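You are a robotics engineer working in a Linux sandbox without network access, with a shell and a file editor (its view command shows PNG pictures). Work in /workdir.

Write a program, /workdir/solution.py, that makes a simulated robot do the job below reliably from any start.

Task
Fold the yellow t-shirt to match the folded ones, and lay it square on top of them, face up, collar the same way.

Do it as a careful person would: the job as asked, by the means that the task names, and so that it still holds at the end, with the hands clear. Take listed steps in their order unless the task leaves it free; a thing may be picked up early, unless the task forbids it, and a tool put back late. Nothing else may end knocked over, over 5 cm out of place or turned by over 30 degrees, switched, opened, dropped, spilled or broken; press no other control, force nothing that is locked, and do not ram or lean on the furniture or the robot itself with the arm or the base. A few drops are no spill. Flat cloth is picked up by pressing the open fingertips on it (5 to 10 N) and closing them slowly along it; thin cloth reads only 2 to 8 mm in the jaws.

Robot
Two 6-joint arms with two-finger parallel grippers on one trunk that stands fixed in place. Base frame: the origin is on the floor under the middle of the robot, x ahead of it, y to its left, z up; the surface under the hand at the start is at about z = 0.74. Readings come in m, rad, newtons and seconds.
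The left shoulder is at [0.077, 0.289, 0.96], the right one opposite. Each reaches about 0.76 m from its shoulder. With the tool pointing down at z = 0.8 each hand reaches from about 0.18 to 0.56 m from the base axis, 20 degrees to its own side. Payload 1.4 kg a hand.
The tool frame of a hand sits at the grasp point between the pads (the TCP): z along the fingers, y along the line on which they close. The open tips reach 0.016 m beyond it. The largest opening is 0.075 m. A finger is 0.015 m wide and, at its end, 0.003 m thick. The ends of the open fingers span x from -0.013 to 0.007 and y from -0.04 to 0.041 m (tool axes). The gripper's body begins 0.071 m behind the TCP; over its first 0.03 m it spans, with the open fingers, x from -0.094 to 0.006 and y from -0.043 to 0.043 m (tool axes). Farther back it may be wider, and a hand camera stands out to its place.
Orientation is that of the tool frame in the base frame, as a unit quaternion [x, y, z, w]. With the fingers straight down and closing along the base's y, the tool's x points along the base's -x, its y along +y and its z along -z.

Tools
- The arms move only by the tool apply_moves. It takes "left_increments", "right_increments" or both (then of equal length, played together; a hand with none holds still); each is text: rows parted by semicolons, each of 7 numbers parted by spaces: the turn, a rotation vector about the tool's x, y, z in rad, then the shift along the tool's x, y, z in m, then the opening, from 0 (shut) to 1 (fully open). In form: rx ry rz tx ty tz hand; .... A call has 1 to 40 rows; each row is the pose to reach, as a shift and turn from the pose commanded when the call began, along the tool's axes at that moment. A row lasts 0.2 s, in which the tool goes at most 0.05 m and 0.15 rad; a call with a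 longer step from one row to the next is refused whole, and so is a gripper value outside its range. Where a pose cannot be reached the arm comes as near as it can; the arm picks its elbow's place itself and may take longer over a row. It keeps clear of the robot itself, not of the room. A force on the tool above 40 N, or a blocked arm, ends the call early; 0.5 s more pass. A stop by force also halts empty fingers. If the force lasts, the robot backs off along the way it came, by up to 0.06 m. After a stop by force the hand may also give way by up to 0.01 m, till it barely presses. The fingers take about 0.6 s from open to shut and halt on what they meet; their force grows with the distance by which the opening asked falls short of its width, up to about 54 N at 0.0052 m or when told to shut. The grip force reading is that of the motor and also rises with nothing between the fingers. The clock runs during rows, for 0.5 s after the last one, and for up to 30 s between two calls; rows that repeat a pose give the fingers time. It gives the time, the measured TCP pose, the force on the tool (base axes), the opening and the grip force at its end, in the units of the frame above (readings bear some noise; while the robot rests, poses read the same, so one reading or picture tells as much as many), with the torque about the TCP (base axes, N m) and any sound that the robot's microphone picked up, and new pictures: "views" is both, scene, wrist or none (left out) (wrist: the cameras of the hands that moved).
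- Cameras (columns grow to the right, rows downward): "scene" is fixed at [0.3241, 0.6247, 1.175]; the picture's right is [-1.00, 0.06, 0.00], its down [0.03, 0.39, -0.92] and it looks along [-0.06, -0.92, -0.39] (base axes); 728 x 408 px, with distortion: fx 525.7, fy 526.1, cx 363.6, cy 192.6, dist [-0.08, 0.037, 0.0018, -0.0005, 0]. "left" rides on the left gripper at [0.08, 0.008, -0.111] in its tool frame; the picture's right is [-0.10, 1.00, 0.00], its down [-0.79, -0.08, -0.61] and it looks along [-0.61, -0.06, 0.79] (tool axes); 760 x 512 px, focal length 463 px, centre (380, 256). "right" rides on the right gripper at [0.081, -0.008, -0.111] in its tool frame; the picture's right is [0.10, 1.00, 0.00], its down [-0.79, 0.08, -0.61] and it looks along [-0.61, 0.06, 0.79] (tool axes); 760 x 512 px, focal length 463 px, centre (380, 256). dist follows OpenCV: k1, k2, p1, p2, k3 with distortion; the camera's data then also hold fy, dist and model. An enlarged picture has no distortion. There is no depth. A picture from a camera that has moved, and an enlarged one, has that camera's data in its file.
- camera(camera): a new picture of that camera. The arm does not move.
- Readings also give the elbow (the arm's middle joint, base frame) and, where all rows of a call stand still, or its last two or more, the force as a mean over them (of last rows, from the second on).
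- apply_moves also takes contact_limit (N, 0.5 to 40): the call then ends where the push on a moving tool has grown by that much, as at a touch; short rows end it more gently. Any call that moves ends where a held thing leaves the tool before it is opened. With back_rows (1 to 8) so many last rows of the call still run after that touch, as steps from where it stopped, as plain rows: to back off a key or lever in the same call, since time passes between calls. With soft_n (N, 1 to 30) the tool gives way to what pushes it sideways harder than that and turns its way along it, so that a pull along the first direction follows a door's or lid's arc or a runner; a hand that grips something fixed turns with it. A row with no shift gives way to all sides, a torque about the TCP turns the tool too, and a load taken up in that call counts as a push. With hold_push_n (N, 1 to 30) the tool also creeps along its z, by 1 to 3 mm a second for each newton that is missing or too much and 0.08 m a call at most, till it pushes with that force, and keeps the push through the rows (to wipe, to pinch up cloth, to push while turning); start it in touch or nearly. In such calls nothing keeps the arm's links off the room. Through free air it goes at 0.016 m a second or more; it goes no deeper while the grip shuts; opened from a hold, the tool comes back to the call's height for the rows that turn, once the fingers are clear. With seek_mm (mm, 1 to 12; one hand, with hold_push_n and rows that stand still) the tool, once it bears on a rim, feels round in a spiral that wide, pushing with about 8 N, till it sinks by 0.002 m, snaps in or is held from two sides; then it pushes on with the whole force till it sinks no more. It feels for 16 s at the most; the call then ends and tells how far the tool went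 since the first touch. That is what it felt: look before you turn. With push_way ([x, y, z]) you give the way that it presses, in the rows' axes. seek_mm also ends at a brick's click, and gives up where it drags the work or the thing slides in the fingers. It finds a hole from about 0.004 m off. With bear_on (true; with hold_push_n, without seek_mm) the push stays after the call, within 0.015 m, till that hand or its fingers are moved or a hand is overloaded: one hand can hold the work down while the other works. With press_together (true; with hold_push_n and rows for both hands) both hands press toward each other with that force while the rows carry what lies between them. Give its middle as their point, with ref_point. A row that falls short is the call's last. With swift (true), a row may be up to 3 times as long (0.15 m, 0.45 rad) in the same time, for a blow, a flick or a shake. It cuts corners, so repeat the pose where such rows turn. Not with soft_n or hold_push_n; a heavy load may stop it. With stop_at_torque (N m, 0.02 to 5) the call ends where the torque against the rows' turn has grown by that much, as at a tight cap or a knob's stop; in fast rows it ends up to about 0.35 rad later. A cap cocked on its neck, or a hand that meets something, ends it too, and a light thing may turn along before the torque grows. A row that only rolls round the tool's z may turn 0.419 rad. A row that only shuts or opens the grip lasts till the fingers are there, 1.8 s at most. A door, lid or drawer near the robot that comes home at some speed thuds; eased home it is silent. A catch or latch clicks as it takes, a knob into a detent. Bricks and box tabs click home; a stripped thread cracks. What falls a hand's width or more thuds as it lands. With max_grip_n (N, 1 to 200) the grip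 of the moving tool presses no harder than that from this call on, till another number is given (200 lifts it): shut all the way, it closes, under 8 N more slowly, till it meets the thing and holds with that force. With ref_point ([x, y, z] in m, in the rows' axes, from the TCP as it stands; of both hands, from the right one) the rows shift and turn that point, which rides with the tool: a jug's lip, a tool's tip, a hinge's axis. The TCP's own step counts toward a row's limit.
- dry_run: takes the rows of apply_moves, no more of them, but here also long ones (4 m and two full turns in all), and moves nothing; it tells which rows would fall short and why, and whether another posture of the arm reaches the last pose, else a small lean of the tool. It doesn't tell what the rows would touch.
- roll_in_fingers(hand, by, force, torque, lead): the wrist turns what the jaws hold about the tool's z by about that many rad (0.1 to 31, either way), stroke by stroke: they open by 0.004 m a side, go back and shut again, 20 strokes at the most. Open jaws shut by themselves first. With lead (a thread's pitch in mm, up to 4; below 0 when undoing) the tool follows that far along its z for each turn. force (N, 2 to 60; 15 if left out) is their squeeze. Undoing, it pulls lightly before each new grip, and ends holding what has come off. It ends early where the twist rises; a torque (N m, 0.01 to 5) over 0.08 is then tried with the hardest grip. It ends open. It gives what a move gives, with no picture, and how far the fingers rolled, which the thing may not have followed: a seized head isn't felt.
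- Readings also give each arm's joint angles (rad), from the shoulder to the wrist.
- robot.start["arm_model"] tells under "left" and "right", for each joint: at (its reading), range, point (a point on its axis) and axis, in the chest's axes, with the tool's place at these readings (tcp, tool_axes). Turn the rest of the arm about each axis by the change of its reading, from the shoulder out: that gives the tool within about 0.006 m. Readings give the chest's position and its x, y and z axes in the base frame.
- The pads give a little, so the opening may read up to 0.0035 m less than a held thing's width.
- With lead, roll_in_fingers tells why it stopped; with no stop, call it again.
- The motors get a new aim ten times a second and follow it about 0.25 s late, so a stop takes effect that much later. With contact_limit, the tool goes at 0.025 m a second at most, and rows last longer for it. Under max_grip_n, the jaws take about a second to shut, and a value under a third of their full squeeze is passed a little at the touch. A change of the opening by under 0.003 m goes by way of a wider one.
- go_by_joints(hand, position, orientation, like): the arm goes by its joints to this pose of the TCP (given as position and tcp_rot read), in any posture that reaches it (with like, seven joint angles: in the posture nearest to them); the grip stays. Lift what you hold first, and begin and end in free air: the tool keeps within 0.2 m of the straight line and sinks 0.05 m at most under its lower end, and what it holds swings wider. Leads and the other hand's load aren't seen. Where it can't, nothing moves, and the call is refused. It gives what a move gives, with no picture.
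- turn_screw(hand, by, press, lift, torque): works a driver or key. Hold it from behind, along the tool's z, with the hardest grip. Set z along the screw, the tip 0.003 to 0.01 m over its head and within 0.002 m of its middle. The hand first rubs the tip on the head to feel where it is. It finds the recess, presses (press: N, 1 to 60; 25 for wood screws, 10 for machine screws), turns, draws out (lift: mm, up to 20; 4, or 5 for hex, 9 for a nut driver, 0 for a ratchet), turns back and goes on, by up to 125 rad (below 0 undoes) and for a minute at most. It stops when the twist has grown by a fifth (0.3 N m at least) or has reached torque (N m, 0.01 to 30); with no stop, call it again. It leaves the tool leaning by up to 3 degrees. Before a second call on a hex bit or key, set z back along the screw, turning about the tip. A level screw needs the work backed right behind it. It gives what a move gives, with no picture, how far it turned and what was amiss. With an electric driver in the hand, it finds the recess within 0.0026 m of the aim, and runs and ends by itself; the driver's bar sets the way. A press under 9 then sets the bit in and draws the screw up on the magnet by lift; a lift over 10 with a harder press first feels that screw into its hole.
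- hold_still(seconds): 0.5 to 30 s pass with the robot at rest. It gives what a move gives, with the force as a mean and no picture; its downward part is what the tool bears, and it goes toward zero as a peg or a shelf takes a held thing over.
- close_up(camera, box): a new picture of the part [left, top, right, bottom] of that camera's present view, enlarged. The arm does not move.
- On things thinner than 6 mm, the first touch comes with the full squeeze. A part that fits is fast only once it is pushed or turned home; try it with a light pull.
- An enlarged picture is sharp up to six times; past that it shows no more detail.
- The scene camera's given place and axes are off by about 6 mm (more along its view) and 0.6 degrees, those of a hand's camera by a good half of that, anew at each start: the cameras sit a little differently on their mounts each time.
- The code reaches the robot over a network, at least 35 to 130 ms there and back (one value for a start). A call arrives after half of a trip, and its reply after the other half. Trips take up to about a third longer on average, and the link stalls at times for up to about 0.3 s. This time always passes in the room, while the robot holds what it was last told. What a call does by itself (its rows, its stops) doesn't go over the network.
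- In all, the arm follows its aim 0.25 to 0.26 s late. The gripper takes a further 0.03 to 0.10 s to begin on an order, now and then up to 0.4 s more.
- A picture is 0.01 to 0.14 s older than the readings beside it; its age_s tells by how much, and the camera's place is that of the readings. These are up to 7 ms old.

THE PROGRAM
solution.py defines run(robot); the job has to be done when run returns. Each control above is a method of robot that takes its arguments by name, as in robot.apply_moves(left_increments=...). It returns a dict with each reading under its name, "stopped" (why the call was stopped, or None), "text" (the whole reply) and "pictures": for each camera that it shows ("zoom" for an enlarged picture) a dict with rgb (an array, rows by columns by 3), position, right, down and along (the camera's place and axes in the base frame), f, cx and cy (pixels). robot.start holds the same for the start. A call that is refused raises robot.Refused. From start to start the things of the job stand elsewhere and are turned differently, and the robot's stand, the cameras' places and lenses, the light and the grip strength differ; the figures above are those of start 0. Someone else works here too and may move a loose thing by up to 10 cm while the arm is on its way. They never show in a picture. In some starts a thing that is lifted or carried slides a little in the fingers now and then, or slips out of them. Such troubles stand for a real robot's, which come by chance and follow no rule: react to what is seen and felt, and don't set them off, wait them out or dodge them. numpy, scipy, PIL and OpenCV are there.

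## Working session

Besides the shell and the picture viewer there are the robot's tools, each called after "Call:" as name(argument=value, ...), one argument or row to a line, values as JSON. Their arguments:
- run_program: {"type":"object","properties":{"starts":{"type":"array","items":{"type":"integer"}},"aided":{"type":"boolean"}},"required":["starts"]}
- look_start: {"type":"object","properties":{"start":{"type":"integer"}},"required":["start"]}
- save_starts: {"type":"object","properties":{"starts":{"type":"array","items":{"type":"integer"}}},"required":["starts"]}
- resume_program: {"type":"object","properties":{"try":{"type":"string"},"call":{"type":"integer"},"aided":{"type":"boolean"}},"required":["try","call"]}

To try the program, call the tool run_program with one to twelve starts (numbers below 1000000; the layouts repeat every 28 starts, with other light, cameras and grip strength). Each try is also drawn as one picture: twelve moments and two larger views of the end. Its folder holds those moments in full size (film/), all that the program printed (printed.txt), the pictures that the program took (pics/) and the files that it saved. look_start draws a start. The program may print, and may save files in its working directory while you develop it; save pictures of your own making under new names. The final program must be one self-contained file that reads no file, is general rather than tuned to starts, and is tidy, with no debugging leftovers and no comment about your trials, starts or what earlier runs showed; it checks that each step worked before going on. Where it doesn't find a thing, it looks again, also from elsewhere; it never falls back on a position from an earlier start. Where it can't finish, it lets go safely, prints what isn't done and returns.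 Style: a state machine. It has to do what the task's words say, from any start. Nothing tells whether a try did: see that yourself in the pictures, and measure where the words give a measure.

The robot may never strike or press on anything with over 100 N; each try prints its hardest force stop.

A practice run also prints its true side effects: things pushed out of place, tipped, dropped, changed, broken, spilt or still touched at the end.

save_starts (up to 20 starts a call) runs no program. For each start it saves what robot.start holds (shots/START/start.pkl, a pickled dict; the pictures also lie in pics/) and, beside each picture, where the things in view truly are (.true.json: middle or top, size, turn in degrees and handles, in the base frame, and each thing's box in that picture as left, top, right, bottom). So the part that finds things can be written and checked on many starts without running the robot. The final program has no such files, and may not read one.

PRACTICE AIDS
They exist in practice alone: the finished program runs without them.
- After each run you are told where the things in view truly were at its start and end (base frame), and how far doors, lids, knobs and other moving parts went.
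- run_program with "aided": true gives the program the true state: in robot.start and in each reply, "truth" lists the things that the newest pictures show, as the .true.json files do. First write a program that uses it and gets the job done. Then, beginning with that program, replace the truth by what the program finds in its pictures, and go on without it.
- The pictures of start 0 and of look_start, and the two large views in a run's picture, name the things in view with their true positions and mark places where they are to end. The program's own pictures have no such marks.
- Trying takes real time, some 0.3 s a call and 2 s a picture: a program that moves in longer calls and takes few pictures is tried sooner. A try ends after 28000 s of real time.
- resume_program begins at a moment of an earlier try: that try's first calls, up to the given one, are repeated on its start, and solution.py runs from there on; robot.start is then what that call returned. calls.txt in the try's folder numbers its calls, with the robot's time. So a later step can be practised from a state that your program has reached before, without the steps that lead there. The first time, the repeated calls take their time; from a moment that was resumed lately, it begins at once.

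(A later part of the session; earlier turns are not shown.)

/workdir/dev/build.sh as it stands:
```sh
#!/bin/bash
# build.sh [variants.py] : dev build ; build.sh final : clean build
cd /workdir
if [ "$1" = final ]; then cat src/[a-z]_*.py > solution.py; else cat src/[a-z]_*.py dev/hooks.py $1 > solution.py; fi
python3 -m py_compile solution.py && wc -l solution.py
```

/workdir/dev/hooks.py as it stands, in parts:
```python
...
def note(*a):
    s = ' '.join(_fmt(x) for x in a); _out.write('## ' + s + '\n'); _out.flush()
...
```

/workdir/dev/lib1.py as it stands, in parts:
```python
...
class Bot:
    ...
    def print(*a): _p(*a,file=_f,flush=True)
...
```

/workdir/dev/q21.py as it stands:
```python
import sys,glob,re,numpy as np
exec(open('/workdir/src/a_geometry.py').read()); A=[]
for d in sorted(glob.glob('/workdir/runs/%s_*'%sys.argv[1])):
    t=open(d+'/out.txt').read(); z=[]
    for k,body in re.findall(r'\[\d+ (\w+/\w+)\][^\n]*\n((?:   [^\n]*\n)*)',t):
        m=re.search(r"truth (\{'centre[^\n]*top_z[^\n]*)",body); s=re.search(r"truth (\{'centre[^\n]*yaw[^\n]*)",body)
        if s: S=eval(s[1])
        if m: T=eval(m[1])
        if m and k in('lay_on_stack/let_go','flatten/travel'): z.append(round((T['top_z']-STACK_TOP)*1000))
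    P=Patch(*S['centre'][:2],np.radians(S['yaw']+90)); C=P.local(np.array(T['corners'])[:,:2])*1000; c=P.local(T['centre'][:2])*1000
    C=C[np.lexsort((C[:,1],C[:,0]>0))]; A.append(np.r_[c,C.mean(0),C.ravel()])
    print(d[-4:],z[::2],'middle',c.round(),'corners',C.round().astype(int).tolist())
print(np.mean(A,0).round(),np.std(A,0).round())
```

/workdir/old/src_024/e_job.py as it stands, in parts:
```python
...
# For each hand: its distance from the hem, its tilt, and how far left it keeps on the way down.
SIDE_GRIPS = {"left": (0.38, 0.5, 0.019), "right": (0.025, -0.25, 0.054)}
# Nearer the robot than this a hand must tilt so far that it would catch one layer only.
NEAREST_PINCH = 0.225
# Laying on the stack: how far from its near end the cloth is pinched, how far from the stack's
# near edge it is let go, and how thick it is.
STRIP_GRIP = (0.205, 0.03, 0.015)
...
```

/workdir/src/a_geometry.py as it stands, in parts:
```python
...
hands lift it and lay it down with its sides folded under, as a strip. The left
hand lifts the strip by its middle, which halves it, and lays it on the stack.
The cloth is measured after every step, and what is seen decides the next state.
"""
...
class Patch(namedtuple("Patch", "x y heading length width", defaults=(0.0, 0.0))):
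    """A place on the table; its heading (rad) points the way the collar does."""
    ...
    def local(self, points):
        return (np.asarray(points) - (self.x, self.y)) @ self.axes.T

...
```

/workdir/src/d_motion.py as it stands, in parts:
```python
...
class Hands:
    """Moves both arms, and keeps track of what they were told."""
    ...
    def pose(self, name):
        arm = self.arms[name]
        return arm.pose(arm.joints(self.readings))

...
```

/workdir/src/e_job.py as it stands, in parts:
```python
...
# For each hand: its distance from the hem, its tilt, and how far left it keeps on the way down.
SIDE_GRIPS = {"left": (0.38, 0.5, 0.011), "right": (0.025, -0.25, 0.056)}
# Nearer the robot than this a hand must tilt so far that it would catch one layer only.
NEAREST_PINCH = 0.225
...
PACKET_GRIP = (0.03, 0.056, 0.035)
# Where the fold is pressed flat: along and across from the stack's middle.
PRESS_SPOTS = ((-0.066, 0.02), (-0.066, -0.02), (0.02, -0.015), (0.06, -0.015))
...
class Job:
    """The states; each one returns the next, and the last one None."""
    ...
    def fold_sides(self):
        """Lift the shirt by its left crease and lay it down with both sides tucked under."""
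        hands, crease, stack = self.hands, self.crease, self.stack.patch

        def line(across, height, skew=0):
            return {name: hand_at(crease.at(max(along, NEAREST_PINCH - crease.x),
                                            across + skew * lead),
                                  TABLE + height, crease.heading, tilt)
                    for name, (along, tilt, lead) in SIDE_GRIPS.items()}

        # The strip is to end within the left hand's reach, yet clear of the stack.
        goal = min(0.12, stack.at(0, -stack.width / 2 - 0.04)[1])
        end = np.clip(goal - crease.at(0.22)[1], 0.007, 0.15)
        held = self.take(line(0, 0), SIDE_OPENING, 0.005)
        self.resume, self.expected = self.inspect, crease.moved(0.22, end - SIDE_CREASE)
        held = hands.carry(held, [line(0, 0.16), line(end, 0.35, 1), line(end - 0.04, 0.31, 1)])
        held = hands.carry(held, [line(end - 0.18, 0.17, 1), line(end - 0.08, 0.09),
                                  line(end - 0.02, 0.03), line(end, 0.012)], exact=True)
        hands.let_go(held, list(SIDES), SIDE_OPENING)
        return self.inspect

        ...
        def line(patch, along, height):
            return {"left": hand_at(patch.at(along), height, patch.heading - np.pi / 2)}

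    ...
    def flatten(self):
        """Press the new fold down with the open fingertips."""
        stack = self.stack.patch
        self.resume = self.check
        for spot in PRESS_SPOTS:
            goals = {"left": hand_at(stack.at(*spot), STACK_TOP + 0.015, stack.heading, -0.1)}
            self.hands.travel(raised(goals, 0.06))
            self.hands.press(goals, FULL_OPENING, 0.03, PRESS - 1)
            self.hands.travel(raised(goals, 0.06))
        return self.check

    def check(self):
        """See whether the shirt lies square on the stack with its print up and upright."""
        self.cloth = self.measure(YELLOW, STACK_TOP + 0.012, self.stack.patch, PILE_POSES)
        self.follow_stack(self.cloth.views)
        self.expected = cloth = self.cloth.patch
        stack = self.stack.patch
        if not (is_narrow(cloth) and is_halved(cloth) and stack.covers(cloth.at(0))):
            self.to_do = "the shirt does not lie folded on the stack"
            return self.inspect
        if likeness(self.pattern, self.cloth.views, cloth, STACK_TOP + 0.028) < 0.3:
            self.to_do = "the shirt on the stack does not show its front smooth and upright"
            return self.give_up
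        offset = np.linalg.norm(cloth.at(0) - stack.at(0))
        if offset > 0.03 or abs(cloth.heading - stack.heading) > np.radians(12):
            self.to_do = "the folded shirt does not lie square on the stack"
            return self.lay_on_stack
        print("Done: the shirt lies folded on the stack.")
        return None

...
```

```bash
cd /workdir && mkdir -p old/src_025 && cp src/*.py old/src_025/ && python - <<'EOF'
p='src/e_job.py'; s=open(p).read()
s=s.replace('''SIDE_GRIPS = {"left": (0.38, 0.5, 0.011), "right": (0.025, -0.25, 0.056)}
''','''SIDE_GRIPS = {"left": (0.38, 0.5, 0.019), "right": (0.025, -0.25, 0.054)}
# The way down, in stages: across from where it ends, height, and how much the hands keep left.
DESCENT = ((-0.04, 0.31, 1), (-0.075, 0.275, 1), (-0.11, 0.24, 1), (-0.145, 0.205, 1),
           (-0.18, 0.17, 1), (-0.13, 0.13, 0.5), (-0.08, 0.09, 0), (-0.02, 0.03, 0), (0, 0.012, 0))
''')
s=s.replace('''        held = hands.carry(held, [line(0, 0.16), line(end, 0.35, 1), line(end - 0.04, 0.31, 1)])
        held = hands.carry(held, [line(end - 0.18, 0.17, 1), line(end - 0.08, 0.09),
                                  line(end - 0.02, 0.03), line(end, 0.012)], exact=True)
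''','''        held = hands.carry(held, [line(0, 0.16), line(end, 0.35, 1)])
        for across, height, skew in DESCENT:
            held = hands.carry(held, [line(end + across, height, skew)], exact=True)
''')
open(p,'w').write(s)
EOF
cat > dev/v26.py <<'EOF'
_fs = Job.fold_sides
_carry = Hands.carry
def carry(self, start, waypoints, exact=False):
    r = _carry(self, start, waypoints, exact)
    note('err', *[((self.pose(n) - g)[:3] * 1000).round() for n, g in waypoints[-1].items()]); return r
Hands.carry = carry
def follow_stack(self, views): raise SystemError('stop')
def lay_on_stack(self): return None
Job.lay_on_stack = lay_on_stack
EOF
dev/build.sh dev/v26.py; cat dev/sim.py | head -80
```

```text
974 solution.py
"""sim.py [fault] layouts : offline logic/feasibility test with a scripted cloth and a flat renderer"""
import sys,pickle,time,glob,os,traceback
exec(''.join(open(f).read() for f in sorted(glob.glob('/workdir/src/[a-z]_*.py'))))
np.set_printoptions(precision=3,suppress=True,linewidth=200)
TR=pickle.load(open('/workdir/dev/truth.pkl','rb'))
if os.environ.get('V'): exec(open(os.environ['V']).read())
FAULT=os.environ.get('F','')
INK=np.zeros((160,160),np.uint8); cv2.circle(INK,(75,85),24,1,2); cv2.circle(INK,(60,55),10,1,2); cv2.line(INK,(50,70),(110,110),1,2); cv2.ellipse(INK,(80,180),(55,50),0,0,360,1,2)
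def inside(pts,poly):
    m=cv2.fillPoly(np.zeros((1000,1600),np.uint8),[((poly+(0,0.8))*1000)[:,::-1].astype(np.int32)],1)
    q=((pts+(0,0.8))*1000).astype(np.float32); return cv2.remap(m,q[...,1],q[...,0],cv2.INTER_NEAREST,borderValue=0)>0
class R:
    class Refused(Exception): pass
    def __init__(s,n):
        L=pickle.load(open(f'/workdir/shots/{n}/start.pkl','rb')); s.mount={}
        for h in SIDES:
            v=View(Arm(h,L),L,L['pictures'][h]); s.mount[h]=(v.place,v.axes)
        sh=Patch(*TR[n][0]); s.stack=Patch(*TR[n][1][:3],0.205,0.174); s.cloth=(sh,SHIRT,sh.moved(0.305),TABLE+0.003); s.L=L; s.calls=0; s.held={}; s.once=set()
        L['pictures']={h:s.render(h,Arm(h,L).aim) for h in SIDES}; s.start=L
    def render(s,h,q):
        p,A=tool(SIDES[h],q); c=p+A@s.mount[h][0]; C=A@s.mount[h][1]
        u,v=np.meshgrid(np.arange(760)+.5-380,np.arange(512)+.5-256); d=np.stack([u/463,v/463,0*u+1],-1)@C.T
        hit=lambda z: c[:2]+d[...,:2]*((z-c[2])/np.minimum(d[...,2],-1e-3))[...,None]
        im=np.zeros((512,760,3),np.uint8); im[:]=(150,110,80)
        im[inside(hit(STACK_TOP-0.008),s.stack.outline()@s.stack.axes+s.stack.at(0))]=(60,160,160)
        if s.cloth:
            pa,poly,chest,z=s.cloth; pts=hit(z); m=inside(pts,poly@pa.axes+pa.at(0)); im[m]=(200,180,60)
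            k=(chest.local(hit(z+(0.016 if z>STACK_TOP else 0)))*1000+80).astype(np.float32); im[m&(cv2.remap(INK,k[...,1],k[...,0],cv2.INTER_NEAREST,borderValue=0)>0)]=(150,135,45)
        im[420:]=(60,58,55)
        return dict(rgb=im,position=c,right=C[:,0],down=C[:,1],along=C[:,2],f=463,cx=380,cy=256)
    def dry_run(s,**k): return {'text':''}
    def go_by_joints(s,**k): L=dict(s.L); L['pictures']={}; return L
    def first(s,f):
        if f in FAULT.split(',') and f not in s.once: s.once.add(f); return True
def call(s,names,rows,views='none',**o):
    r=s.robot; L=dict(s.readings); L['pictures']={}; r.calls+=1; stack=[x.name for x in traceback.extract_stack()]
    shift=lambda p,d: Patch(p.x+d[0],p.y+d[1],*p[2:])
    if 'take' in stack and 'travel' in stack:
        if r.first('move1') or ('lay_on_stack' in stack and r.first('move2')): d=(-0.01,-0.07); r.cloth=(shift(r.cloth[0],d),r.cloth[1],shift(r.cloth[2],d),r.cloth[3])
        if 'lay_on_stack' in stack and r.first('move3'): r.stack=shift(r.stack,(0.03,0.05))
    if 'inspect' in stack and r.first('move4'): r.stack=shift(r.stack,(0.07,0.07))
    if r.calls==3 and r.first('move0'): d=(0.02,0.07); r.cloth=(shift(r.cloth[0],d),r.cloth[1],shift(r.cloth[2],d),r.cloth[3])
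    for n in names:
        s.arms[n].aim=q=rows[-1][0][n]; L[n+'_joint angles']=np.r_[q[:2],0,q[2:]]; L[n+'_gripper_width']=rows[-1][1] or 0.004; L[n+'_force']=[0,0,10]
        if rows[-1][1]==0 and n=='right' and ((o.get('max_grip_n')==SQUEEZE and r.first('miss')) or 'never' in FAULT): L[n+'_gripper_width']=0
        if views!='none': L['pictures'][n]=r.render(n,q)
    if 'let_go' in stack:
        P={n:Patch(*s.arms[n].pose(rows[0][0][n])[[0,1,3]]) for n in names}
        if len(names)==2:
            d=P['left'].at(0)-P['right'].at(0); w=0.22 if r.first('wide') else 0.16; p=Patch(*P['right'].at(0),np.arctan2(d[1],d[0]),0.42,w).moved(0.19,0.008-w/2); r.cloth=(p,p.outline(),p.moved(0.09),TABLE+0.008)
        else:
            p=Patch(*P['left'].at(0),P['left'].heading+np.pi/2,0.205,0.165).moved(0.08 if r.cloth[0].length>0.3 else 0.054,0.05 if r.first('off') else 0); r.cloth=(p,p.outline(),p,STACK_TOP+0.012)
    s.readings=r.L=L
    if 'carry' in stack and 'lay_on_stack' in stack and r.first('slip'):
        L['left_gripper_width']=0; p=Patch(0.45,0.12,0.2,0.21,0.17); r.cloth=(p,p.outline(),p,TABLE+0.008); raise Mishap('slipped')
Hands.call=call
REP=[]; _path=Planner.path
def path(s,start,wp,give,stride):
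    worst=[0,0,0,0]; _post=Planner.posture
    def post(s,before,goals,give):
        r=_post(s,before,goals,give); e=[s.arms[n].pose(r[n])-goals[n] for n in goals]
        worst[0]=max(worst[0],s.crowding(r).max()*1000); worst[1]=max(worst[1],max(np.linalg.norm(x[:3]) for x in e)*1000)
        worst[2]=max(worst[2],max(np.degrees(np.abs(x[3:]).max()) for x in e)); worst[3]=max(worst[3],max(np.degrees(np.abs(r[n]-before[n]).max()) for n in goals)); return r
    Planner.posture=post; p=_path(s,start,wp,give,stride); Planner.posture=_post
    REP.append(('/'.join(x.name for x in traceback.extract_stack()[2:-1] if x.name not in('attempt','g')),len(p),*worst,give is TRAVEL)); return p
Planner.path=path
SEQ=[]
for k in 'survey fold_sides inspect lay_on_stack flatten check recover give_up'.split():
    def w(f):
        def g(s): SEQ.append(f.__name__); return f(s)
        g.__name__=f.__name__; return g
    setattr(Job,k,w(getattr(Job,k)))
for n in map(int,sys.argv[1:] or range(28)):
    REP.clear(); SEQ.clear(); t=time.time(); r=R(n%28)
    if 'variant' in globals(): variant(n)
    run(r)
    print(n,'%.0fs'%(time.time()-t),'calls',r.calls,'rows',sum(x[1] for x in REP),' '.join(SEQ),'off',r.stack.local(r.cloth[0].at(0)),'\n   ','; '.join('%s c%.0f p%.0f a%.0f j%.0f'%(x[0],*x[2:6]) for x in REP if x[2]>4 or x[3]>(30 if x[6] else 3) or x[4]>32 or x[5]>25),flush=True)
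```

Call:
run_program(
  starts=[2445,2473,2450,2456,2484,2457,2458,2462,2451,2452,2448,2436],
  aided=true,
)

```text
start 2445: the program ran to its end; ended at 90 s after 63 calls; force stops 0; side effects: none; picture: runs/026_start2445/film.png
truly, at the start (base frame, m): yellow t-shirt middle [0.434, 0.008, 0.742]; folded teal t-shirt middle [0.337, 0.401, 0.771], turned -71.0 degrees; folded orange t-shirt middle [0.345, 0.411, 0.75], turned -73.0 degrees
truly, at the end (base frame, m): yellow t-shirt middle [0.433, 0.054, 0.749]; folded teal t-shirt middle [0.337, 0.401, 0.771], turned -71.0 degrees; folded orange t-shirt middle [0.345, 0.411, 0.75], turned -73.0 degrees

start 2473: the program ran to its end; ended at 89 s after 63 calls; force stops 0; side effects: none; picture: runs/026_start2473/film.png
truly, at the start (base frame, m): yellow t-shirt middle [0.434, 0.008, 0.742]; folded teal t-shirt middle [0.337, 0.401, 0.771], turned -71.0 degrees; folded orange t-shirt middle [0.345, 0.411, 0.75], turned -73.0 degrees
truly, at the end (base frame, m): yellow t-shirt middle [0.43, 0.056, 0.748]; folded teal t-shirt middle [0.337, 0.401, 0.771], turned -71.0 degrees; folded orange t-shirt middle [0.345, 0.411, 0.75], turned -73.0 degrees

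start 2450: the program ran to its end; ended at 94 s after 63 calls; force stops 0; side effects: none; picture: runs/026_start2450/film.png
truly, at the start (base frame, m): yellow t-shirt middle [0.476, -0.121, 0.742]; folded teal t-shirt middle [0.349, 0.253, 0.771], turned -83.0 degrees; folded orange t-shirt middle [0.36, 0.262, 0.75], turned -86.0 degrees
truly, at the end (base frame, m): yellow t-shirt middle [0.46, 0.033, 0.749]; folded teal t-shirt middle [0.349, 0.253, 0.771], turned -83.0 degrees; folded orange t-shirt middle [0.36, 0.262, 0.75], turned -86.0 degrees

start 2456: the program ran to its end; ended at 91 s after 63 calls; force stops 0; side effects: none; picture: runs/026_start2456/film.png
truly, at the start (base frame, m): yellow t-shirt middle [0.44, -0.018, 0.742]; folded teal t-shirt middle [0.425, 0.396, 0.771], turned -69.0 degrees; folded orange t-shirt middle [0.433, 0.405, 0.75], turned -72.0 degrees
truly, at the end (base frame, m): yellow t-shirt middle [0.432, 0.06, 0.748]; folded teal t-shirt middle [0.425, 0.396, 0.771], turned -69.0 degrees; folded orange t-shirt middle [0.433, 0.405, 0.75], turned -72.0 degrees

start 2484: the program ran to its end; ended at 92 s after 65 calls; force stops 0; side effects: none; picture: runs/026_start2484/film.png
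truly, at the start (base frame, m): yellow t-shirt middle [0.44, -0.018, 0.742]; folded teal t-shirt middle [0.425, 0.396, 0.771], turned -69.0 degrees; folded orange t-shirt middle [0.433, 0.405, 0.75], turned -72.0 degrees
truly, at the end (base frame, m): yellow t-shirt middle [0.433, 0.053, 0.748]; folded teal t-shirt middle [0.425, 0.396, 0.771], turned -69.0 degrees; folded orange t-shirt middle [0.433, 0.405, 0.75], turned -72.0 degrees

start 2457: the program ran to its end; ended at 89 s after 63 calls; force stops 0; side effects: none; picture: runs/026_start2457/film.png
truly, at the start (base frame, m): yellow t-shirt middle [0.419, -0.007, 0.742]; folded teal t-shirt middle [0.35, 0.392, 0.771], turned -77.0 degrees; folded orange t-shirt middle [0.36, 0.404, 0.75], turned -79.0 degrees
truly, at the end (base frame, m): yellow t-shirt middle [0.418, 0.056, 0.749]; folded teal t-shirt middle [0.35, 0.392, 0.771], turned -77.0 degrees; folded orange t-shirt middle [0.36, 0.404, 0.75], turned -79.0 degrees

start 2458: the program ran to its end; ended at 91 s after 63 calls; force stops 0; side effects: none; picture: runs/026_start2458/film.png
truly, at the start (base frame, m): yellow t-shirt middle [0.419, -0.009, 0.742]; folded teal t-shirt middle [0.34, 0.403, 0.771], turned -74.0 degrees; folded orange t-shirt middle [0.349, 0.415, 0.75], turned -77.0 degrees
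truly, at the end (base frame, m): yellow t-shirt middle [0.422, 0.05, 0.748]; folded teal t-shirt middle [0.34, 0.403, 0.771], turned -74.0 degrees; folded orange t-shirt middle [0.349, 0.415, 0.75], turned -77.0 degrees

start 2462: the program ran to its end; ended at 90 s after 65 calls; force stops 0; side effects: none; picture: runs/026_start2462/film.png
truly, at the start (base frame, m): yellow t-shirt middle [0.411, -0.008, 0.742]; folded teal t-shirt middle [0.335, 0.412, 0.771], turned -97.0 degrees; folded orange t-shirt middle [0.345, 0.408, 0.75], turned -99.0 degrees
truly, at the end (base frame, m): yellow t-shirt middle [0.406, 0.048, 0.749]; folded teal t-shirt middle [0.335, 0.412, 0.771], turned -97.0 degrees; folded orange t-shirt middle [0.345, 0.408, 0.75], turned -99.0 degrees

start 2451: the program ran to its end; ended at 92 s after 63 calls; force stops 0; side effects: none; picture: runs/026_start2451/film.png
truly, at the start (base frame, m): yellow t-shirt middle [0.41, 0.037, 0.742]; folded teal t-shirt middle [0.33, 0.395, 0.771], turned -67.0 degrees; folded orange t-shirt middle [0.338, 0.402, 0.75], turned -70.0 degrees
truly, at the end (base frame, m): yellow t-shirt middle [0.408, 0.055, 0.749]; folded teal t-shirt middle [0.33, 0.395, 0.771], turned -67.0 degrees; folded orange t-shirt middle [0.338, 0.402, 0.75], turned -70.0 degrees

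start 2452: the program ran to its end; ended at 90 s after 63 calls; force stops 0; side effects: none; picture: runs/026_start2452/film.png
truly, at the start (base frame, m): yellow t-shirt middle [0.446, 0.035, 0.742]; folded teal t-shirt middle [0.284, 0.432, 0.771], turned -88.0 degrees; folded orange t-shirt middle [0.294, 0.437, 0.75], turned -90.0 degrees
truly, at the end (base frame, m): yellow t-shirt middle [0.445, 0.05, 0.748]; folded teal t-shirt middle [0.284, 0.432, 0.771], turned -88.0 degrees; folded orange t-shirt middle [0.294, 0.437, 0.75], turned -90.0 degrees

start 2448: the program ran to its end; ended at 88 s after 63 calls; force stops 0; side effects: none; picture: runs/026_start2448/film.png
truly, at the start (base frame, m): yellow t-shirt middle [0.418, -0.025, 0.742]; folded teal t-shirt middle [0.397, 0.341, 0.771], turned -77.0 degrees; folded orange t-shirt middle [0.407, 0.353, 0.75], turned -79.0 degrees
truly, at the end (base frame, m): yellow t-shirt middle [0.413, 0.055, 0.748]; folded teal t-shirt middle [0.397, 0.341, 0.771], turned -77.0 degrees; folded orange t-shirt middle [0.407, 0.353, 0.75], turned -79.0 degrees

start 2436: the program ran to its end; ended at 95 s after 63 calls; force stops 0; side effects: none; picture: runs/026_start2436/film.png
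truly, at the start (base frame, m): yellow t-shirt middle [0.452, -0.015, 0.742]; folded teal t-shirt middle [0.319, 0.391, 0.771], turned -85.0 degrees; folded orange t-shirt middle [0.331, 0.399, 0.75], turned -88.0 degrees
truly, at the end (base frame, m): yellow t-shirt middle [0.451, 0.051, 0.747]; folded teal t-shirt middle [0.319, 0.391, 0.771], turned -85.0 degrees; folded orange t-shirt middle [0.331, 0.399, 0.75], turned -88.0 degrees
```

```bash
cd /workdir; cat > dev/q24.py <<'EOF'
import glob,re,numpy as np,sys
for d in sorted(glob.glob('/workdir/runs/%s_*'%sys.argv[1]),key=lambda d:int(d.split('start')[1])%28):
    t=open(d+'/out.txt').read(); s=int(d.split('start')[1])
    m=re.search(r'## measure Patch\((\S+) (\S+) (\S+)deg L(\S+) W(\S+)\) over (\S+)',t)
    E=np.array([[np.array(x.split(),float) for x in e] for e in re.findall(r'## err \[([^\]]*)\] \[([^\]]*)\]',t[:m.start()])]).astype(int)
    print(s,'lay',s%28,'L',m[4],'W',m[5],'over',m[6],'| lz',*E[:,0,2],'| ly',*E[:,0,1],'| rz',*E[:,1,2],'| ry',*E[:,1,1])
EOF
python dev/q24.py 026; python dev/tv.py 026
```

```text
2436 lay 0 L 0.425 W 0.166 over 0.0 | lz -12 8 2 0 2 -5 18 -2 -12 -7 | ly -7 15 0 -2 0 -1 -19 3 13 -8 | rz 1 -12 4 -1 0 2 7 1 -2 2 | ry -6 13 3 -5 -1 0 -6 -1 -5 5
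2473 lay 9 L 0.423 W 0.161 over 0.2 | lz -10 9 0 3 2 -2 15 -7 -6 -3 | ly 2 6 -2 -4 2 1 -15 3 9 -6 | rz 5 -9 -2 0 1 -2 7 1 -1 1 | ry -6 12 -3 0 0 -2 -10 2 0 4
2445 lay 9 L 0.425 W 0.163 over 0.1 | lz -14 13 0 5 -3 2 16 -2 -4 -6 | ly 2 7 -4 -2 3 0 -16 3 9 -7 | rz -1 -5 -2 1 0 0 5 1 1 1 | ry -7 13 -1 -1 1 -2 -8 2 -4 7
2448 lay 12 L 0.423 W 0.165 over 0.1 | lz -9 6 3 1 -5 9 5 5 -8 -9 | ly -5 10 2 -6 6 -5 -7 -2 9 -5 | rz 3 -15 4 1 -3 9 2 -1 -1 -3 | ry -4 9 -3 2 -4 1 -6 -2 -1 7
2450 lay 14 L 0.425 W 0.148 over 0.2 | lz -20 20 10 1 -4 3 5 0 3 4 | ly 6 -4 3 3 -5 1 -14 -1 9 -3 | rz 5 -16 2 2 1 -1 9 0 1 0 | ry -3 7 1 -1 1 0 -7 1 -4 -1
2451 lay 15 L 0.428 W 0.151 over 0.2 | lz -12 11 1 0 -2 9 5 -2 -22 -2 | ly 2 6 -1 -4 1 0 -14 0 16 -8 | rz -18 7 2 -1 2 0 12 -4 0 2 | ry 0 10 -1 -2 -3 3 -6 -3 -1 8
2452 lay 16 L 0.427 W 0.162 over 0.3 | lz -13 12 0 0 4 -2 11 -1 -14 -5 | ly -3 11 0 -2 -2 -1 -13 -1 14 -10 | rz -25 9 5 -2 1 2 7 0 0 1 | ry -6 10 8 -5 -4 1 -3 -1 -5 3
2456 lay 20 L 0.426 W 0.160 over 0.0 | lz -16 10 3 8 1 -1 9 -1 -10 -6 | ly -1 5 2 -6 1 0 -14 1 13 -6 | rz 0 -13 4 -1 2 0 8 2 -1 1 | ry -9 14 2 -2 2 -1 -7 1 -6 3
2484 lay 20 L 0.428 W 0.163 over 0.0 | lz -13 9 1 3 6 2 3 0 -6 -1 | ly -3 6 3 -3 -2 -1 -11 0 14 -7 | rz -11 -2 4 -1 1 -2 11 -1 -2 2 | ry -10 19 1 -3 0 -4 -4 -3 -3 4
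2457 lay 21 L 0.424 W 0.169 over 0.0 | lz -11 9 0 3 -3 -1 18 -1 -3 -3 | ly 0 9 -3 -3 5 -1 -17 3 10 -2 | rz 9 -16 -1 1 0 1 5 1 2 1 | ry -2 10 -6 2 -1 -1 -11 1 -1 6
2458 lay 22 L 0.424 W 0.157 over 0.2 | lz -14 15 4 -1 -3 0 13 -18 -10 -4 | ly -6 16 -2 -2 -1 1 -21 11 3 1 | rz 1 -10 -1 1 2 0 8 1 0 -2 | ry -4 9 -3 0 1 0 -6 -1 -4 9
2462 lay 26 L 0.422 W 0.159 over 0.4 | lz -13 14 4 7 -4 -10 10 5 -31 0 | ly -3 9 0 -3 0 1 -10 -4 16 -3 | rz -6 -4 -1 4 1 1 10 -4 0 1 | ry -1 8 -3 1 3 -4 0 -7 -3 9
```

View /workdir/dev/m.png

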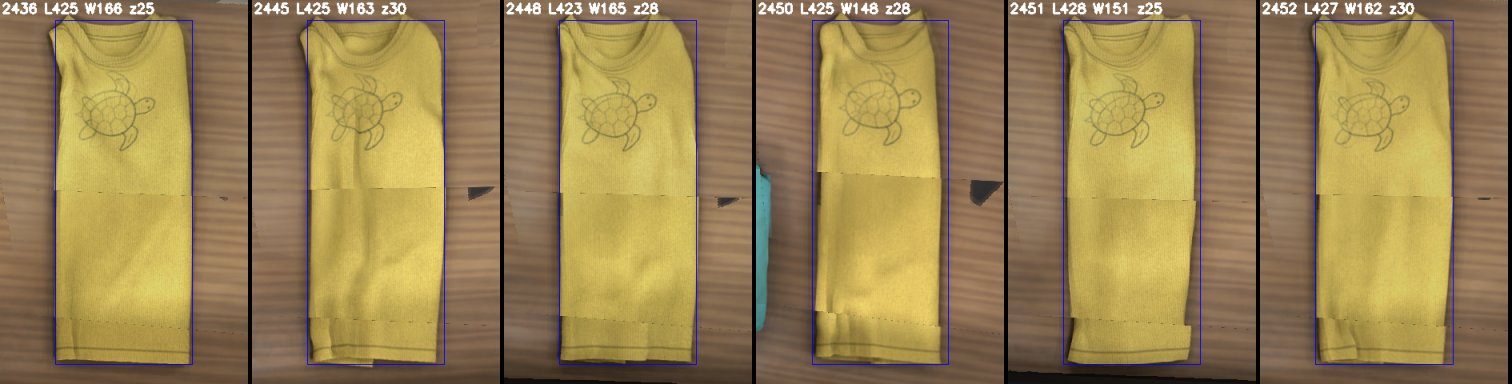

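View /workdir/dev/m2.png

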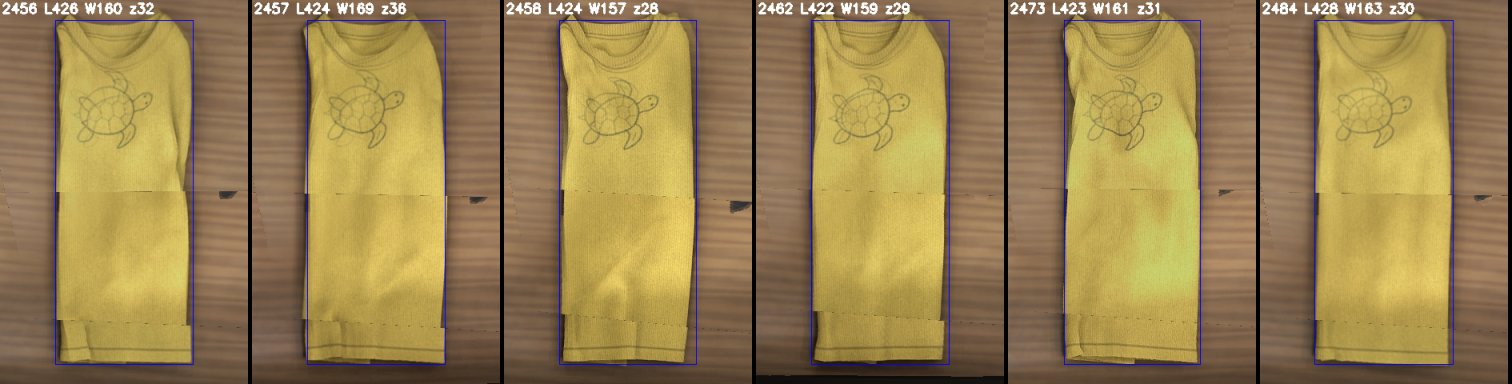

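```bash
cd /workdir && cat > dev/q25.py <<'EOF'
import sys,glob,re,numpy as np
exec(open('/workdir/src/a_geometry.py').read())
for d in sorted(glob.glob('/workdir/runs/%s_*'%sys.argv[1])):
    t=open(d+'/out.txt').read(); z=[]
    for k,body in re.findall(r'\[\d+ (\w+/\w+)\][^\n]*\n((?:   [^\n]*\n)*)',t):
        m=re.search(r"truth (\{'centre[^\n]*top_z[^\n]*)",body); s=re.search(r"truth (\{'centre[^\n]*yaw[^\n]*)",body)
        if s: S=eval(s[1])
        if m: T=eval(m[1])
        if m and k in('lay_on_stack/let_go','flatten/travel'):
            P=Patch(*S['centre'][:2],np.radians(S['yaw']+90)); C=P.local(np.array(T['corners'])[:,:2])*1000
            C=C[np.lexsort((C[:,1],C[:,0]>0))]; z.append(C.round().astype(int))
    z=z[::2][:5]
    print(d[-4:],'far right',[c[2].tolist() for c in z],'near right',z[0][0],z[-1][0])
EOF
python dev/q25.py 025; python dev/q25.py 024; python dev/q21.py 024
```

```text
2408 far right [[91, -93], [91, -94], [91, -94], [90, -96], [92, -98]] near right [-106  -86] [-105  -85]
2409 far right [[93, -105], [93, -105], [93, -105], [107, -94], [108, -96]] near right [-97 -82] [-99 -81]
2411 far right [[114, -65], [114, -66], [114, -66], [113, -68], [130, -56]] near right [-89 -68] [-93 -69]
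2412 far right [[126, -43], [125, -43], [125, -43], [127, -40], [130, -41]] near right [-95 -79] [-92 -79]
2413 far right [[118, -57], [118, -57], [118, -57], [115, -60], [123, -54]] near right [-98 -79] [-103  -80]
2414 far right [[110, -64], [110, -64], [110, -64], [109, -64], [74, -97]] near right [-104  -86] [-106  -88]
2416 far right [[107, -70], [107, -70], [107, -70], [108, -76], [106, -82]] near right [-94 -86] [-94 -87]
2417 far right [[124, -78], [136, -62], [136, -62], [137, -62], [137, -63]] near right [-42 -91] [-42 -92]
2418 far right [[93, -103], [94, -103], [94, -103], [96, -103], [97, -104]] near right [-92 -80] [-95 -80]
2421 far right [[112, -77], [112, -76], [113, -76], [107, -85], [114, -77]] near right [-93 -83] [-96 -84]
2426 far right [[120, -41], [106, -56], [106, -56], [120, -42], [121, -42]] near right [-96 -72] [-94 -74]
2435 far right [[99, -70], [99, -70], [99, -70], [103, -71], [120, -58]] near right [-91 -71] [-98 -72]
2387 far right [[67, -108], [67, -108], [67, -108], [66, -109]] near right [-101  -80] [-104  -80]
2389 far right [[99, -103], [99, -104], [99, -103], [99, -104]] near right [-101  -84] [-100  -84]
2390 far right [[102, -75], [103, -73], [105, -72], [107, -70]] near right [-96 -81] [-99 -80]
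2392 far right [[105, -66], [105, -66], [105, -66], [106, -66]] near right [-97 -82] [-97 -82]
2394 far right [[107, -71], [108, -71], [108, -71], [108, -72]] near right [-104  -74] [-104  -75]
2395 far right [[105, -52], [105, -52], [105, -52], [106, -53]] near right [-104  -91] [-103  -91]
2396 far right [[106, -78], [106, -78], [106, -78], [106, -78]] near right [-105  -84] [-106  -87]
2400 far right [[98, -65], [98, -65], [98, -65], [98, -66]] near right [-100  -80] [-103  -81]
2401 far right [[94, -90], [94, -90], [94, -90], [94, -90]] near right [-102  -90] [-102  -89]
2402 far right [[101, -61], [101, -61], [101, -60], [101, -61]] near right [-112  -69] [-113  -68]
2405 far right [[110, -76], [110, -76], [110, -76], [109, -76]] near right [-108  -82] [-111  -80]
2406 far right [[113, -89], [113, -89], [113, -89], [112, -89]] near right [-91 -80] [-104  -72]
2387 [50, 50, 50, 49] middle [ -4. -10.] corners [[-104, -80], [-94, 78], [66, -109], [111, 67]]
2389 [39, 39, 39, 36] middle [-7.  2.] corners [[-100, -84], [-101, 89], [99, -104], [96, 109]]
2390 [51, 51, 50, 49] middle [-8.  2.] corners [[-99, -80], [-99, 83], [107, -70], [114, 66]]
2392 [54, 50, 50, 47] middle [-4.  6.] corners [[-97, -82], [-98, 75], [106, -66], [110, 96]]
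2394 [42, 42, 42, 41] middle [-10.   5.] corners [[-104, -75], [-113, 81], [108, -72], [106, 79]]
2395 [52, 52, 52, 49] middle [-13.   0.] corners [[-103, -91], [-108, 77], [106, -53], [106, 90]]
2396 [41, 41, 41, 41] middle [-9. -5.] corners [[-106, -87], [-108, 67], [106, -78], [107, 77]]
2400 [45, 45, 45, 44] middle [-14.  10.] corners [[-103, -81], [-113, 78], [98, -66], [97, 93]]
2401 [37, 37, 37, 37] middle [-12.  -2.] corners [[-102, -89], [-116, 74], [94, -90], [104, 90]]
2402 [43, 43, 43, 42] middle [-12.   0.] corners [[-113, -68], [-113, 75], [101, -61], [112, 76]]
2405 [46, 46, 46, 46] middle [-9. -2.] corners [[-111, -80], [-86, 86], [109, -76], [116, 59]]
2406 [40, 40, 39, 39] middle [-5. -8.] corners [[-104, -72], [-108, 59], [112, -89], [114, 76]]
[  -9.   -0.    0.   -0. -104.  -81. -105.   77.  101.  -78.  108.   82.] [ 3.  5.  4.  5.  4.  6.  9.  8. 12. 16.  6. 14.]
```

```bash
cd /workdir && python - <<'EOF'
p='src/e_job.py'; s=open(p).read()
s=s.replace('''SIDE_GRIPS = {"left": (0.38, 0.5, 0.019), "right": (0.025, -0.25, 0.054)}
# The way down, in stages: across from where it ends, height, and how much the hands keep left.
DESCENT = ((-0.04, 0.31, 1), (-0.075, 0.275, 1), (-0.11, 0.24, 1), (-0.145, 0.205, 1),
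           (-0.18, 0.17, 1), (-0.13, 0.13, 0.5), (-0.08, 0.09, 0), (-0.02, 0.03, 0), (0, 0.012, 0))
''','''SIDE_GRIPS = {"left": (0.38, 0.5, 0.019), "right": (0.025, -0.25, 0.066)}
''')
s=s.replace('''        for across, height, skew in DESCENT:
            held = hands.carry(held, [line(end + across, height, skew)], exact=True)
''','''        # Where the right side touches down sets the strip's width, so the lag is made up often.
        for drop in np.linspace(0.04, 0.18, 5):
            held = hands.carry(held, [line(end - drop, 0.35 - drop, 1)], exact=True)
        held = hands.carry(held, [line(end - 0.08, 0.09), line(end - 0.02, 0.03), line(end, 0.012)])
''')
s=s.replace("STACK_TOP + 0.028) < 0.3:","STACK_TOP + 0.028) < 0.45:")
s=s.replace("# Where the fold is pressed flat: along and across from the stack's middle.","# Where the fold and the right shoulder are pressed flat: along and across from the stack's middle.")
s=s.replace('"""Press the new fold down with the open fingertips."""','"""Press the folded shirt down with the open fingertips."""')
open(p,'w').write(s)
p='src/a_geometry.py'; s=open(p).read()
s=s.replace('''hand lifts the strip by its middle, which halves it, and lays it on the stack.
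The cloth is measured after every step, and what is seen decides the next state.''','''hand lifts the strip by its middle, which halves it, lays it on the stack and
presses it flat. The cloth is measured on the table and on the stack, and what
is seen decides the next state.''')
open(p,'w').write(s)
EOF
cat > dev/v27.py <<'EOF'
_carry = Hands.carry
def carry(self, start, waypoints, exact=False):
    r = _carry(self, start, waypoints, exact)
    if len(waypoints[-1]) == 2: note('err', *[((self.pose(n) - g)[:3] * 1000).round() for n, g in waypoints[-1].items()])
    return r
Hands.carry = carry
EOF
dev/build.sh dev/v27.py; python dev/sim.py 9 14 22 2>&1 | cut -c1-250
```

```text
971 solution.py
Done: the shirt lies folded on the stack.
9 20s calls 55 rows 340 survey fold_sides inspect lay_on_stack flatten check off [ 0.01  -0.001] 
    fold_sides/carry c0 p0 a40 j7
Done: the shirt lies folded on the stack.
14 20s calls 55 rows 332 survey fold_sides inspect lay_on_stack flatten check off [ 0.01 -0.  ] 
    fold_sides/carry c0 p0 a34 j22
Done: the shirt lies folded on the stack.
22 19s calls 55 rows 338 survey fold_sides inspect lay_on_stack flatten check off [ 0.01  -0.001] 
    fold_sides/carry c0 p0 a39 j8
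```

Call:
run_program(
  starts=[2501,2529,2506,2512,2513,2514,2518,2507,2504,2492,2499,2517],
  aided=true,
)

```text
start 2501: the program ran to its end; ended at 155 s after 120 calls; force stops 0; side effects: none; picture: runs/027_start2501/film.png
truly, at the start (base frame, m): yellow t-shirt middle [0.434, 0.008, 0.742]; folded teal t-shirt middle [0.337, 0.401, 0.771], turned -71.0 degrees; folded orange t-shirt middle [0.345, 0.411, 0.75], turned -73.0 degrees
truly, at the end (base frame, m): yellow t-shirt middle [0.327, 0.402, 0.796]; folded teal t-shirt middle [0.337, 0.401, 0.771], turned -71.0 degrees; folded orange t-shirt middle [0.345, 0.411, 0.75], turned -73.0 degrees
Done: the shirt lies folded on the stack.

start 2529: the program ran to its end; ended at 155 s after 116 calls; force stops 0; side effects: none; picture: runs/027_start2529/film.png
truly, at the start (base frame, m): yellow t-shirt middle [0.434, 0.008, 0.742]; folded teal t-shirt middle [0.337, 0.401, 0.771], turned -71.0 degrees; folded orange t-shirt middle [0.345, 0.411, 0.75], turned -73.0 degrees
truly, at the end (base frame, m): yellow t-shirt middle [0.337, 0.404, 0.796]; folded teal t-shirt middle [0.337, 0.401, 0.771], turned -71.0 degrees; folded orange t-shirt middle [0.345, 0.411, 0.75], turned -73.0 degrees
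Done: the shirt lies folded on the stack.

start 2506: the program ran to its end; ended at 147 s after 114 calls; force stops 0; side effects: none; picture: runs/027_start2506/film.png
truly, at the start (base frame, m): yellow t-shirt middle [0.476, -0.121, 0.742]; folded teal t-shirt middle [0.349, 0.253, 0.771], turned -83.0 degrees; folded orange t-shirt middle [0.36, 0.262, 0.75], turned -86.0 degrees
truly, at the end (base frame, m): yellow t-shirt middle [0.342, 0.258, 0.797]; folded teal t-shirt middle [0.349, 0.253, 0.771], turned -83.0 degrees; folded orange t-shirt middle [0.36, 0.262, 0.75], turned -86.0 degrees
Done: the shirt lies folded on the stack.

start 2512: the program ran to its end; ended at 156 s after 118 calls; force stops 0; side effects: none; picture: runs/027_start2512/film.png
truly, at the start (base frame, m): yellow t-shirt middle [0.44, -0.018, 0.742]; folded teal t-shirt middle [0.425, 0.396, 0.771], turned -69.0 degrees; folded orange t-shirt middle [0.433, 0.405, 0.75], turned -72.0 degrees
truly, at the end (base frame, m): yellow t-shirt middle [0.416, 0.393, 0.796]; folded teal t-shirt middle [0.425, 0.396, 0.771], turned -69.0 degrees; folded orange t-shirt middle [0.433, 0.405, 0.75], turned -72.0 degrees
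Done: the shirt lies folded on the stack.

start 2513: the program ran to its end; ended at 155 s after 122 calls; force stops 0; side effects: none; picture: runs/027_start2513/film.png
truly, at the start (base frame, m): yellow t-shirt middle [0.419, -0.007, 0.742]; folded teal t-shirt middle [0.35, 0.392, 0.771], turned -77.0 degrees; folded orange t-shirt middle [0.36, 0.404, 0.75], turned -79.0 degrees
truly, at the end (base frame, m): yellow t-shirt middle [0.341, 0.388, 0.796]; folded teal t-shirt middle [0.35, 0.392, 0.771], turned -77.0 degrees; folded orange t-shirt middle [0.36, 0.404, 0.75], turned -79.0 degrees
Done: the shirt lies folded on the stack.

start 2514: the program ran to its end; ended at 148 s after 124 calls; force stops 0; side effects: none; picture: runs/027_start2514/film.png
truly, at the start (base frame, m): yellow t-shirt middle [0.419, -0.009, 0.742]; folded teal t-shirt middle [0.34, 0.403, 0.771], turned -74.0 degrees; folded orange t-shirt middle [0.349, 0.415, 0.75], turned -77.0 degrees
truly, at the end (base frame, m): yellow t-shirt middle [0.33, 0.403, 0.797]; folded teal t-shirt middle [0.34, 0.403, 0.771], turned -74.0 degrees; folded orange t-shirt middle [0.349, 0.415, 0.75], turned -77.0 degrees
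Done: the shirt lies folded on the stack.

start 2518: the program ran to its end; ended at 154 s after 124 calls; force stops 0; side effects: none; picture: runs/027_start2518/film.png
truly, at the start (base frame, m): yellow t-shirt middle [0.411, -0.008, 0.742]; folded teal t-shirt middle [0.335, 0.412, 0.771], turned -97.0 degrees; folded orange t-shirt middle [0.345, 0.408, 0.75], turned -99.0 degrees
truly, at the end (base frame, m): yellow t-shirt middle [0.335, 0.398, 0.797]; folded teal t-shirt middle [0.335, 0.411, 0.771], turned -97.0 degrees; folded orange t-shirt middle [0.345, 0.408, 0.75], turned -99.0 degrees
Done: the shirt lies folded on the stack.

start 2507: the program ran to its end; ended at 156 s after 124 calls; force stops 0; side effects: none; picture: runs/027_start2507/film.png
truly, at the start (base frame, m): yellow t-shirt middle [0.41, 0.037, 0.742]; folded teal t-shirt middle [0.33, 0.395, 0.771], turned -67.0 degrees; folded orange t-shirt middle [0.338, 0.402, 0.75], turned -70.0 degrees
truly, at the end (base frame, m): yellow t-shirt middle [0.328, 0.391, 0.795]; folded teal t-shirt middle [0.33, 0.395, 0.771], turned -67.0 degrees; folded orange t-shirt middle [0.338, 0.402, 0.75], turned -70.0 degrees
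Done: the shirt lies folded on the stack.

start 2504: the program ran to its end; ended at 151 s after 122 calls; force stops 0; side effects: none; picture: runs/027_start2504/film.png
truly, at the start (base frame, m): yellow t-shirt middle [0.418, -0.025, 0.742]; folded teal t-shirt middle [0.397, 0.341, 0.771], turned -77.0 degrees; folded orange t-shirt middle [0.407, 0.353, 0.75], turned -79.0 degrees
truly, at the end (base frame, m): yellow t-shirt middle [0.39, 0.328, 0.796]; folded teal t-shirt middle [0.397, 0.341, 0.771], turned -77.0 degrees; folded orange t-shirt middle [0.407, 0.353, 0.75], turned -79.0 degrees
Done: the shirt lies folded on the stack.

start 2492: the program ran to its end; ended at 151 s after 124 calls; force stops 0; side effects: none; picture: runs/027_start2492/film.png
truly, at the start (base frame, m): yellow t-shirt middle [0.452, -0.015, 0.742]; folded teal t-shirt middle [0.319, 0.391, 0.771], turned -85.0 degrees; folded orange t-shirt middle [0.331, 0.399, 0.75], turned -88.0 degrees
truly, at the end (base frame, m): yellow t-shirt middle [0.312, 0.388, 0.796]; folded teal t-shirt middle [0.319, 0.391, 0.771], turned -85.0 degrees; folded orange t-shirt middle [0.331, 0.399, 0.75], turned -88.0 degrees
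Done: the shirt lies folded on the stack.

start 2499: the program ran to its end; ended at 156 s after 124 calls; force stops 0; side effects: none; picture: runs/027_start2499/film.png
truly, at the start (base frame, m): yellow t-shirt middle [0.444, 0.011, 0.742]; folded teal t-shirt middle [0.344, 0.402, 0.771], turned -107.0 degrees; folded orange t-shirt middle [0.353, 0.404, 0.75], turned -110.0 degrees
truly, at the end (base frame, m): yellow t-shirt middle [0.345, 0.387, 0.795]; folded teal t-shirt middle [0.344, 0.402, 0.771], turned -107.0 degrees; folded orange t-shirt middle [0.353, 0.404, 0.75], turned -110.0 degrees
Done: the shirt lies folded on the stack.

start 2517: the program ran to its end; ended at 149 s after 116 calls; force stops 0; side effects: none; picture: runs/027_start2517/film.png
truly, at the start (base frame, m): yellow t-shirt middle [0.489, -0.113, 0.742]; folded teal t-shirt middle [0.387, 0.331, 0.771], turned -92.0 degrees; folded orange t-shirt middle [0.397, 0.332, 0.75], turned -95.0 degrees
truly, at the end (base frame, m): yellow t-shirt middle [0.385, 0.33, 0.794]; folded teal t-shirt middle [0.387, 0.331, 0.771], turned -92.0 degrees; folded orange t-shirt middle [0.397, 0.332, 0.75], turned -95.0 degrees
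Done: the shirt lies folded on the stack.
```

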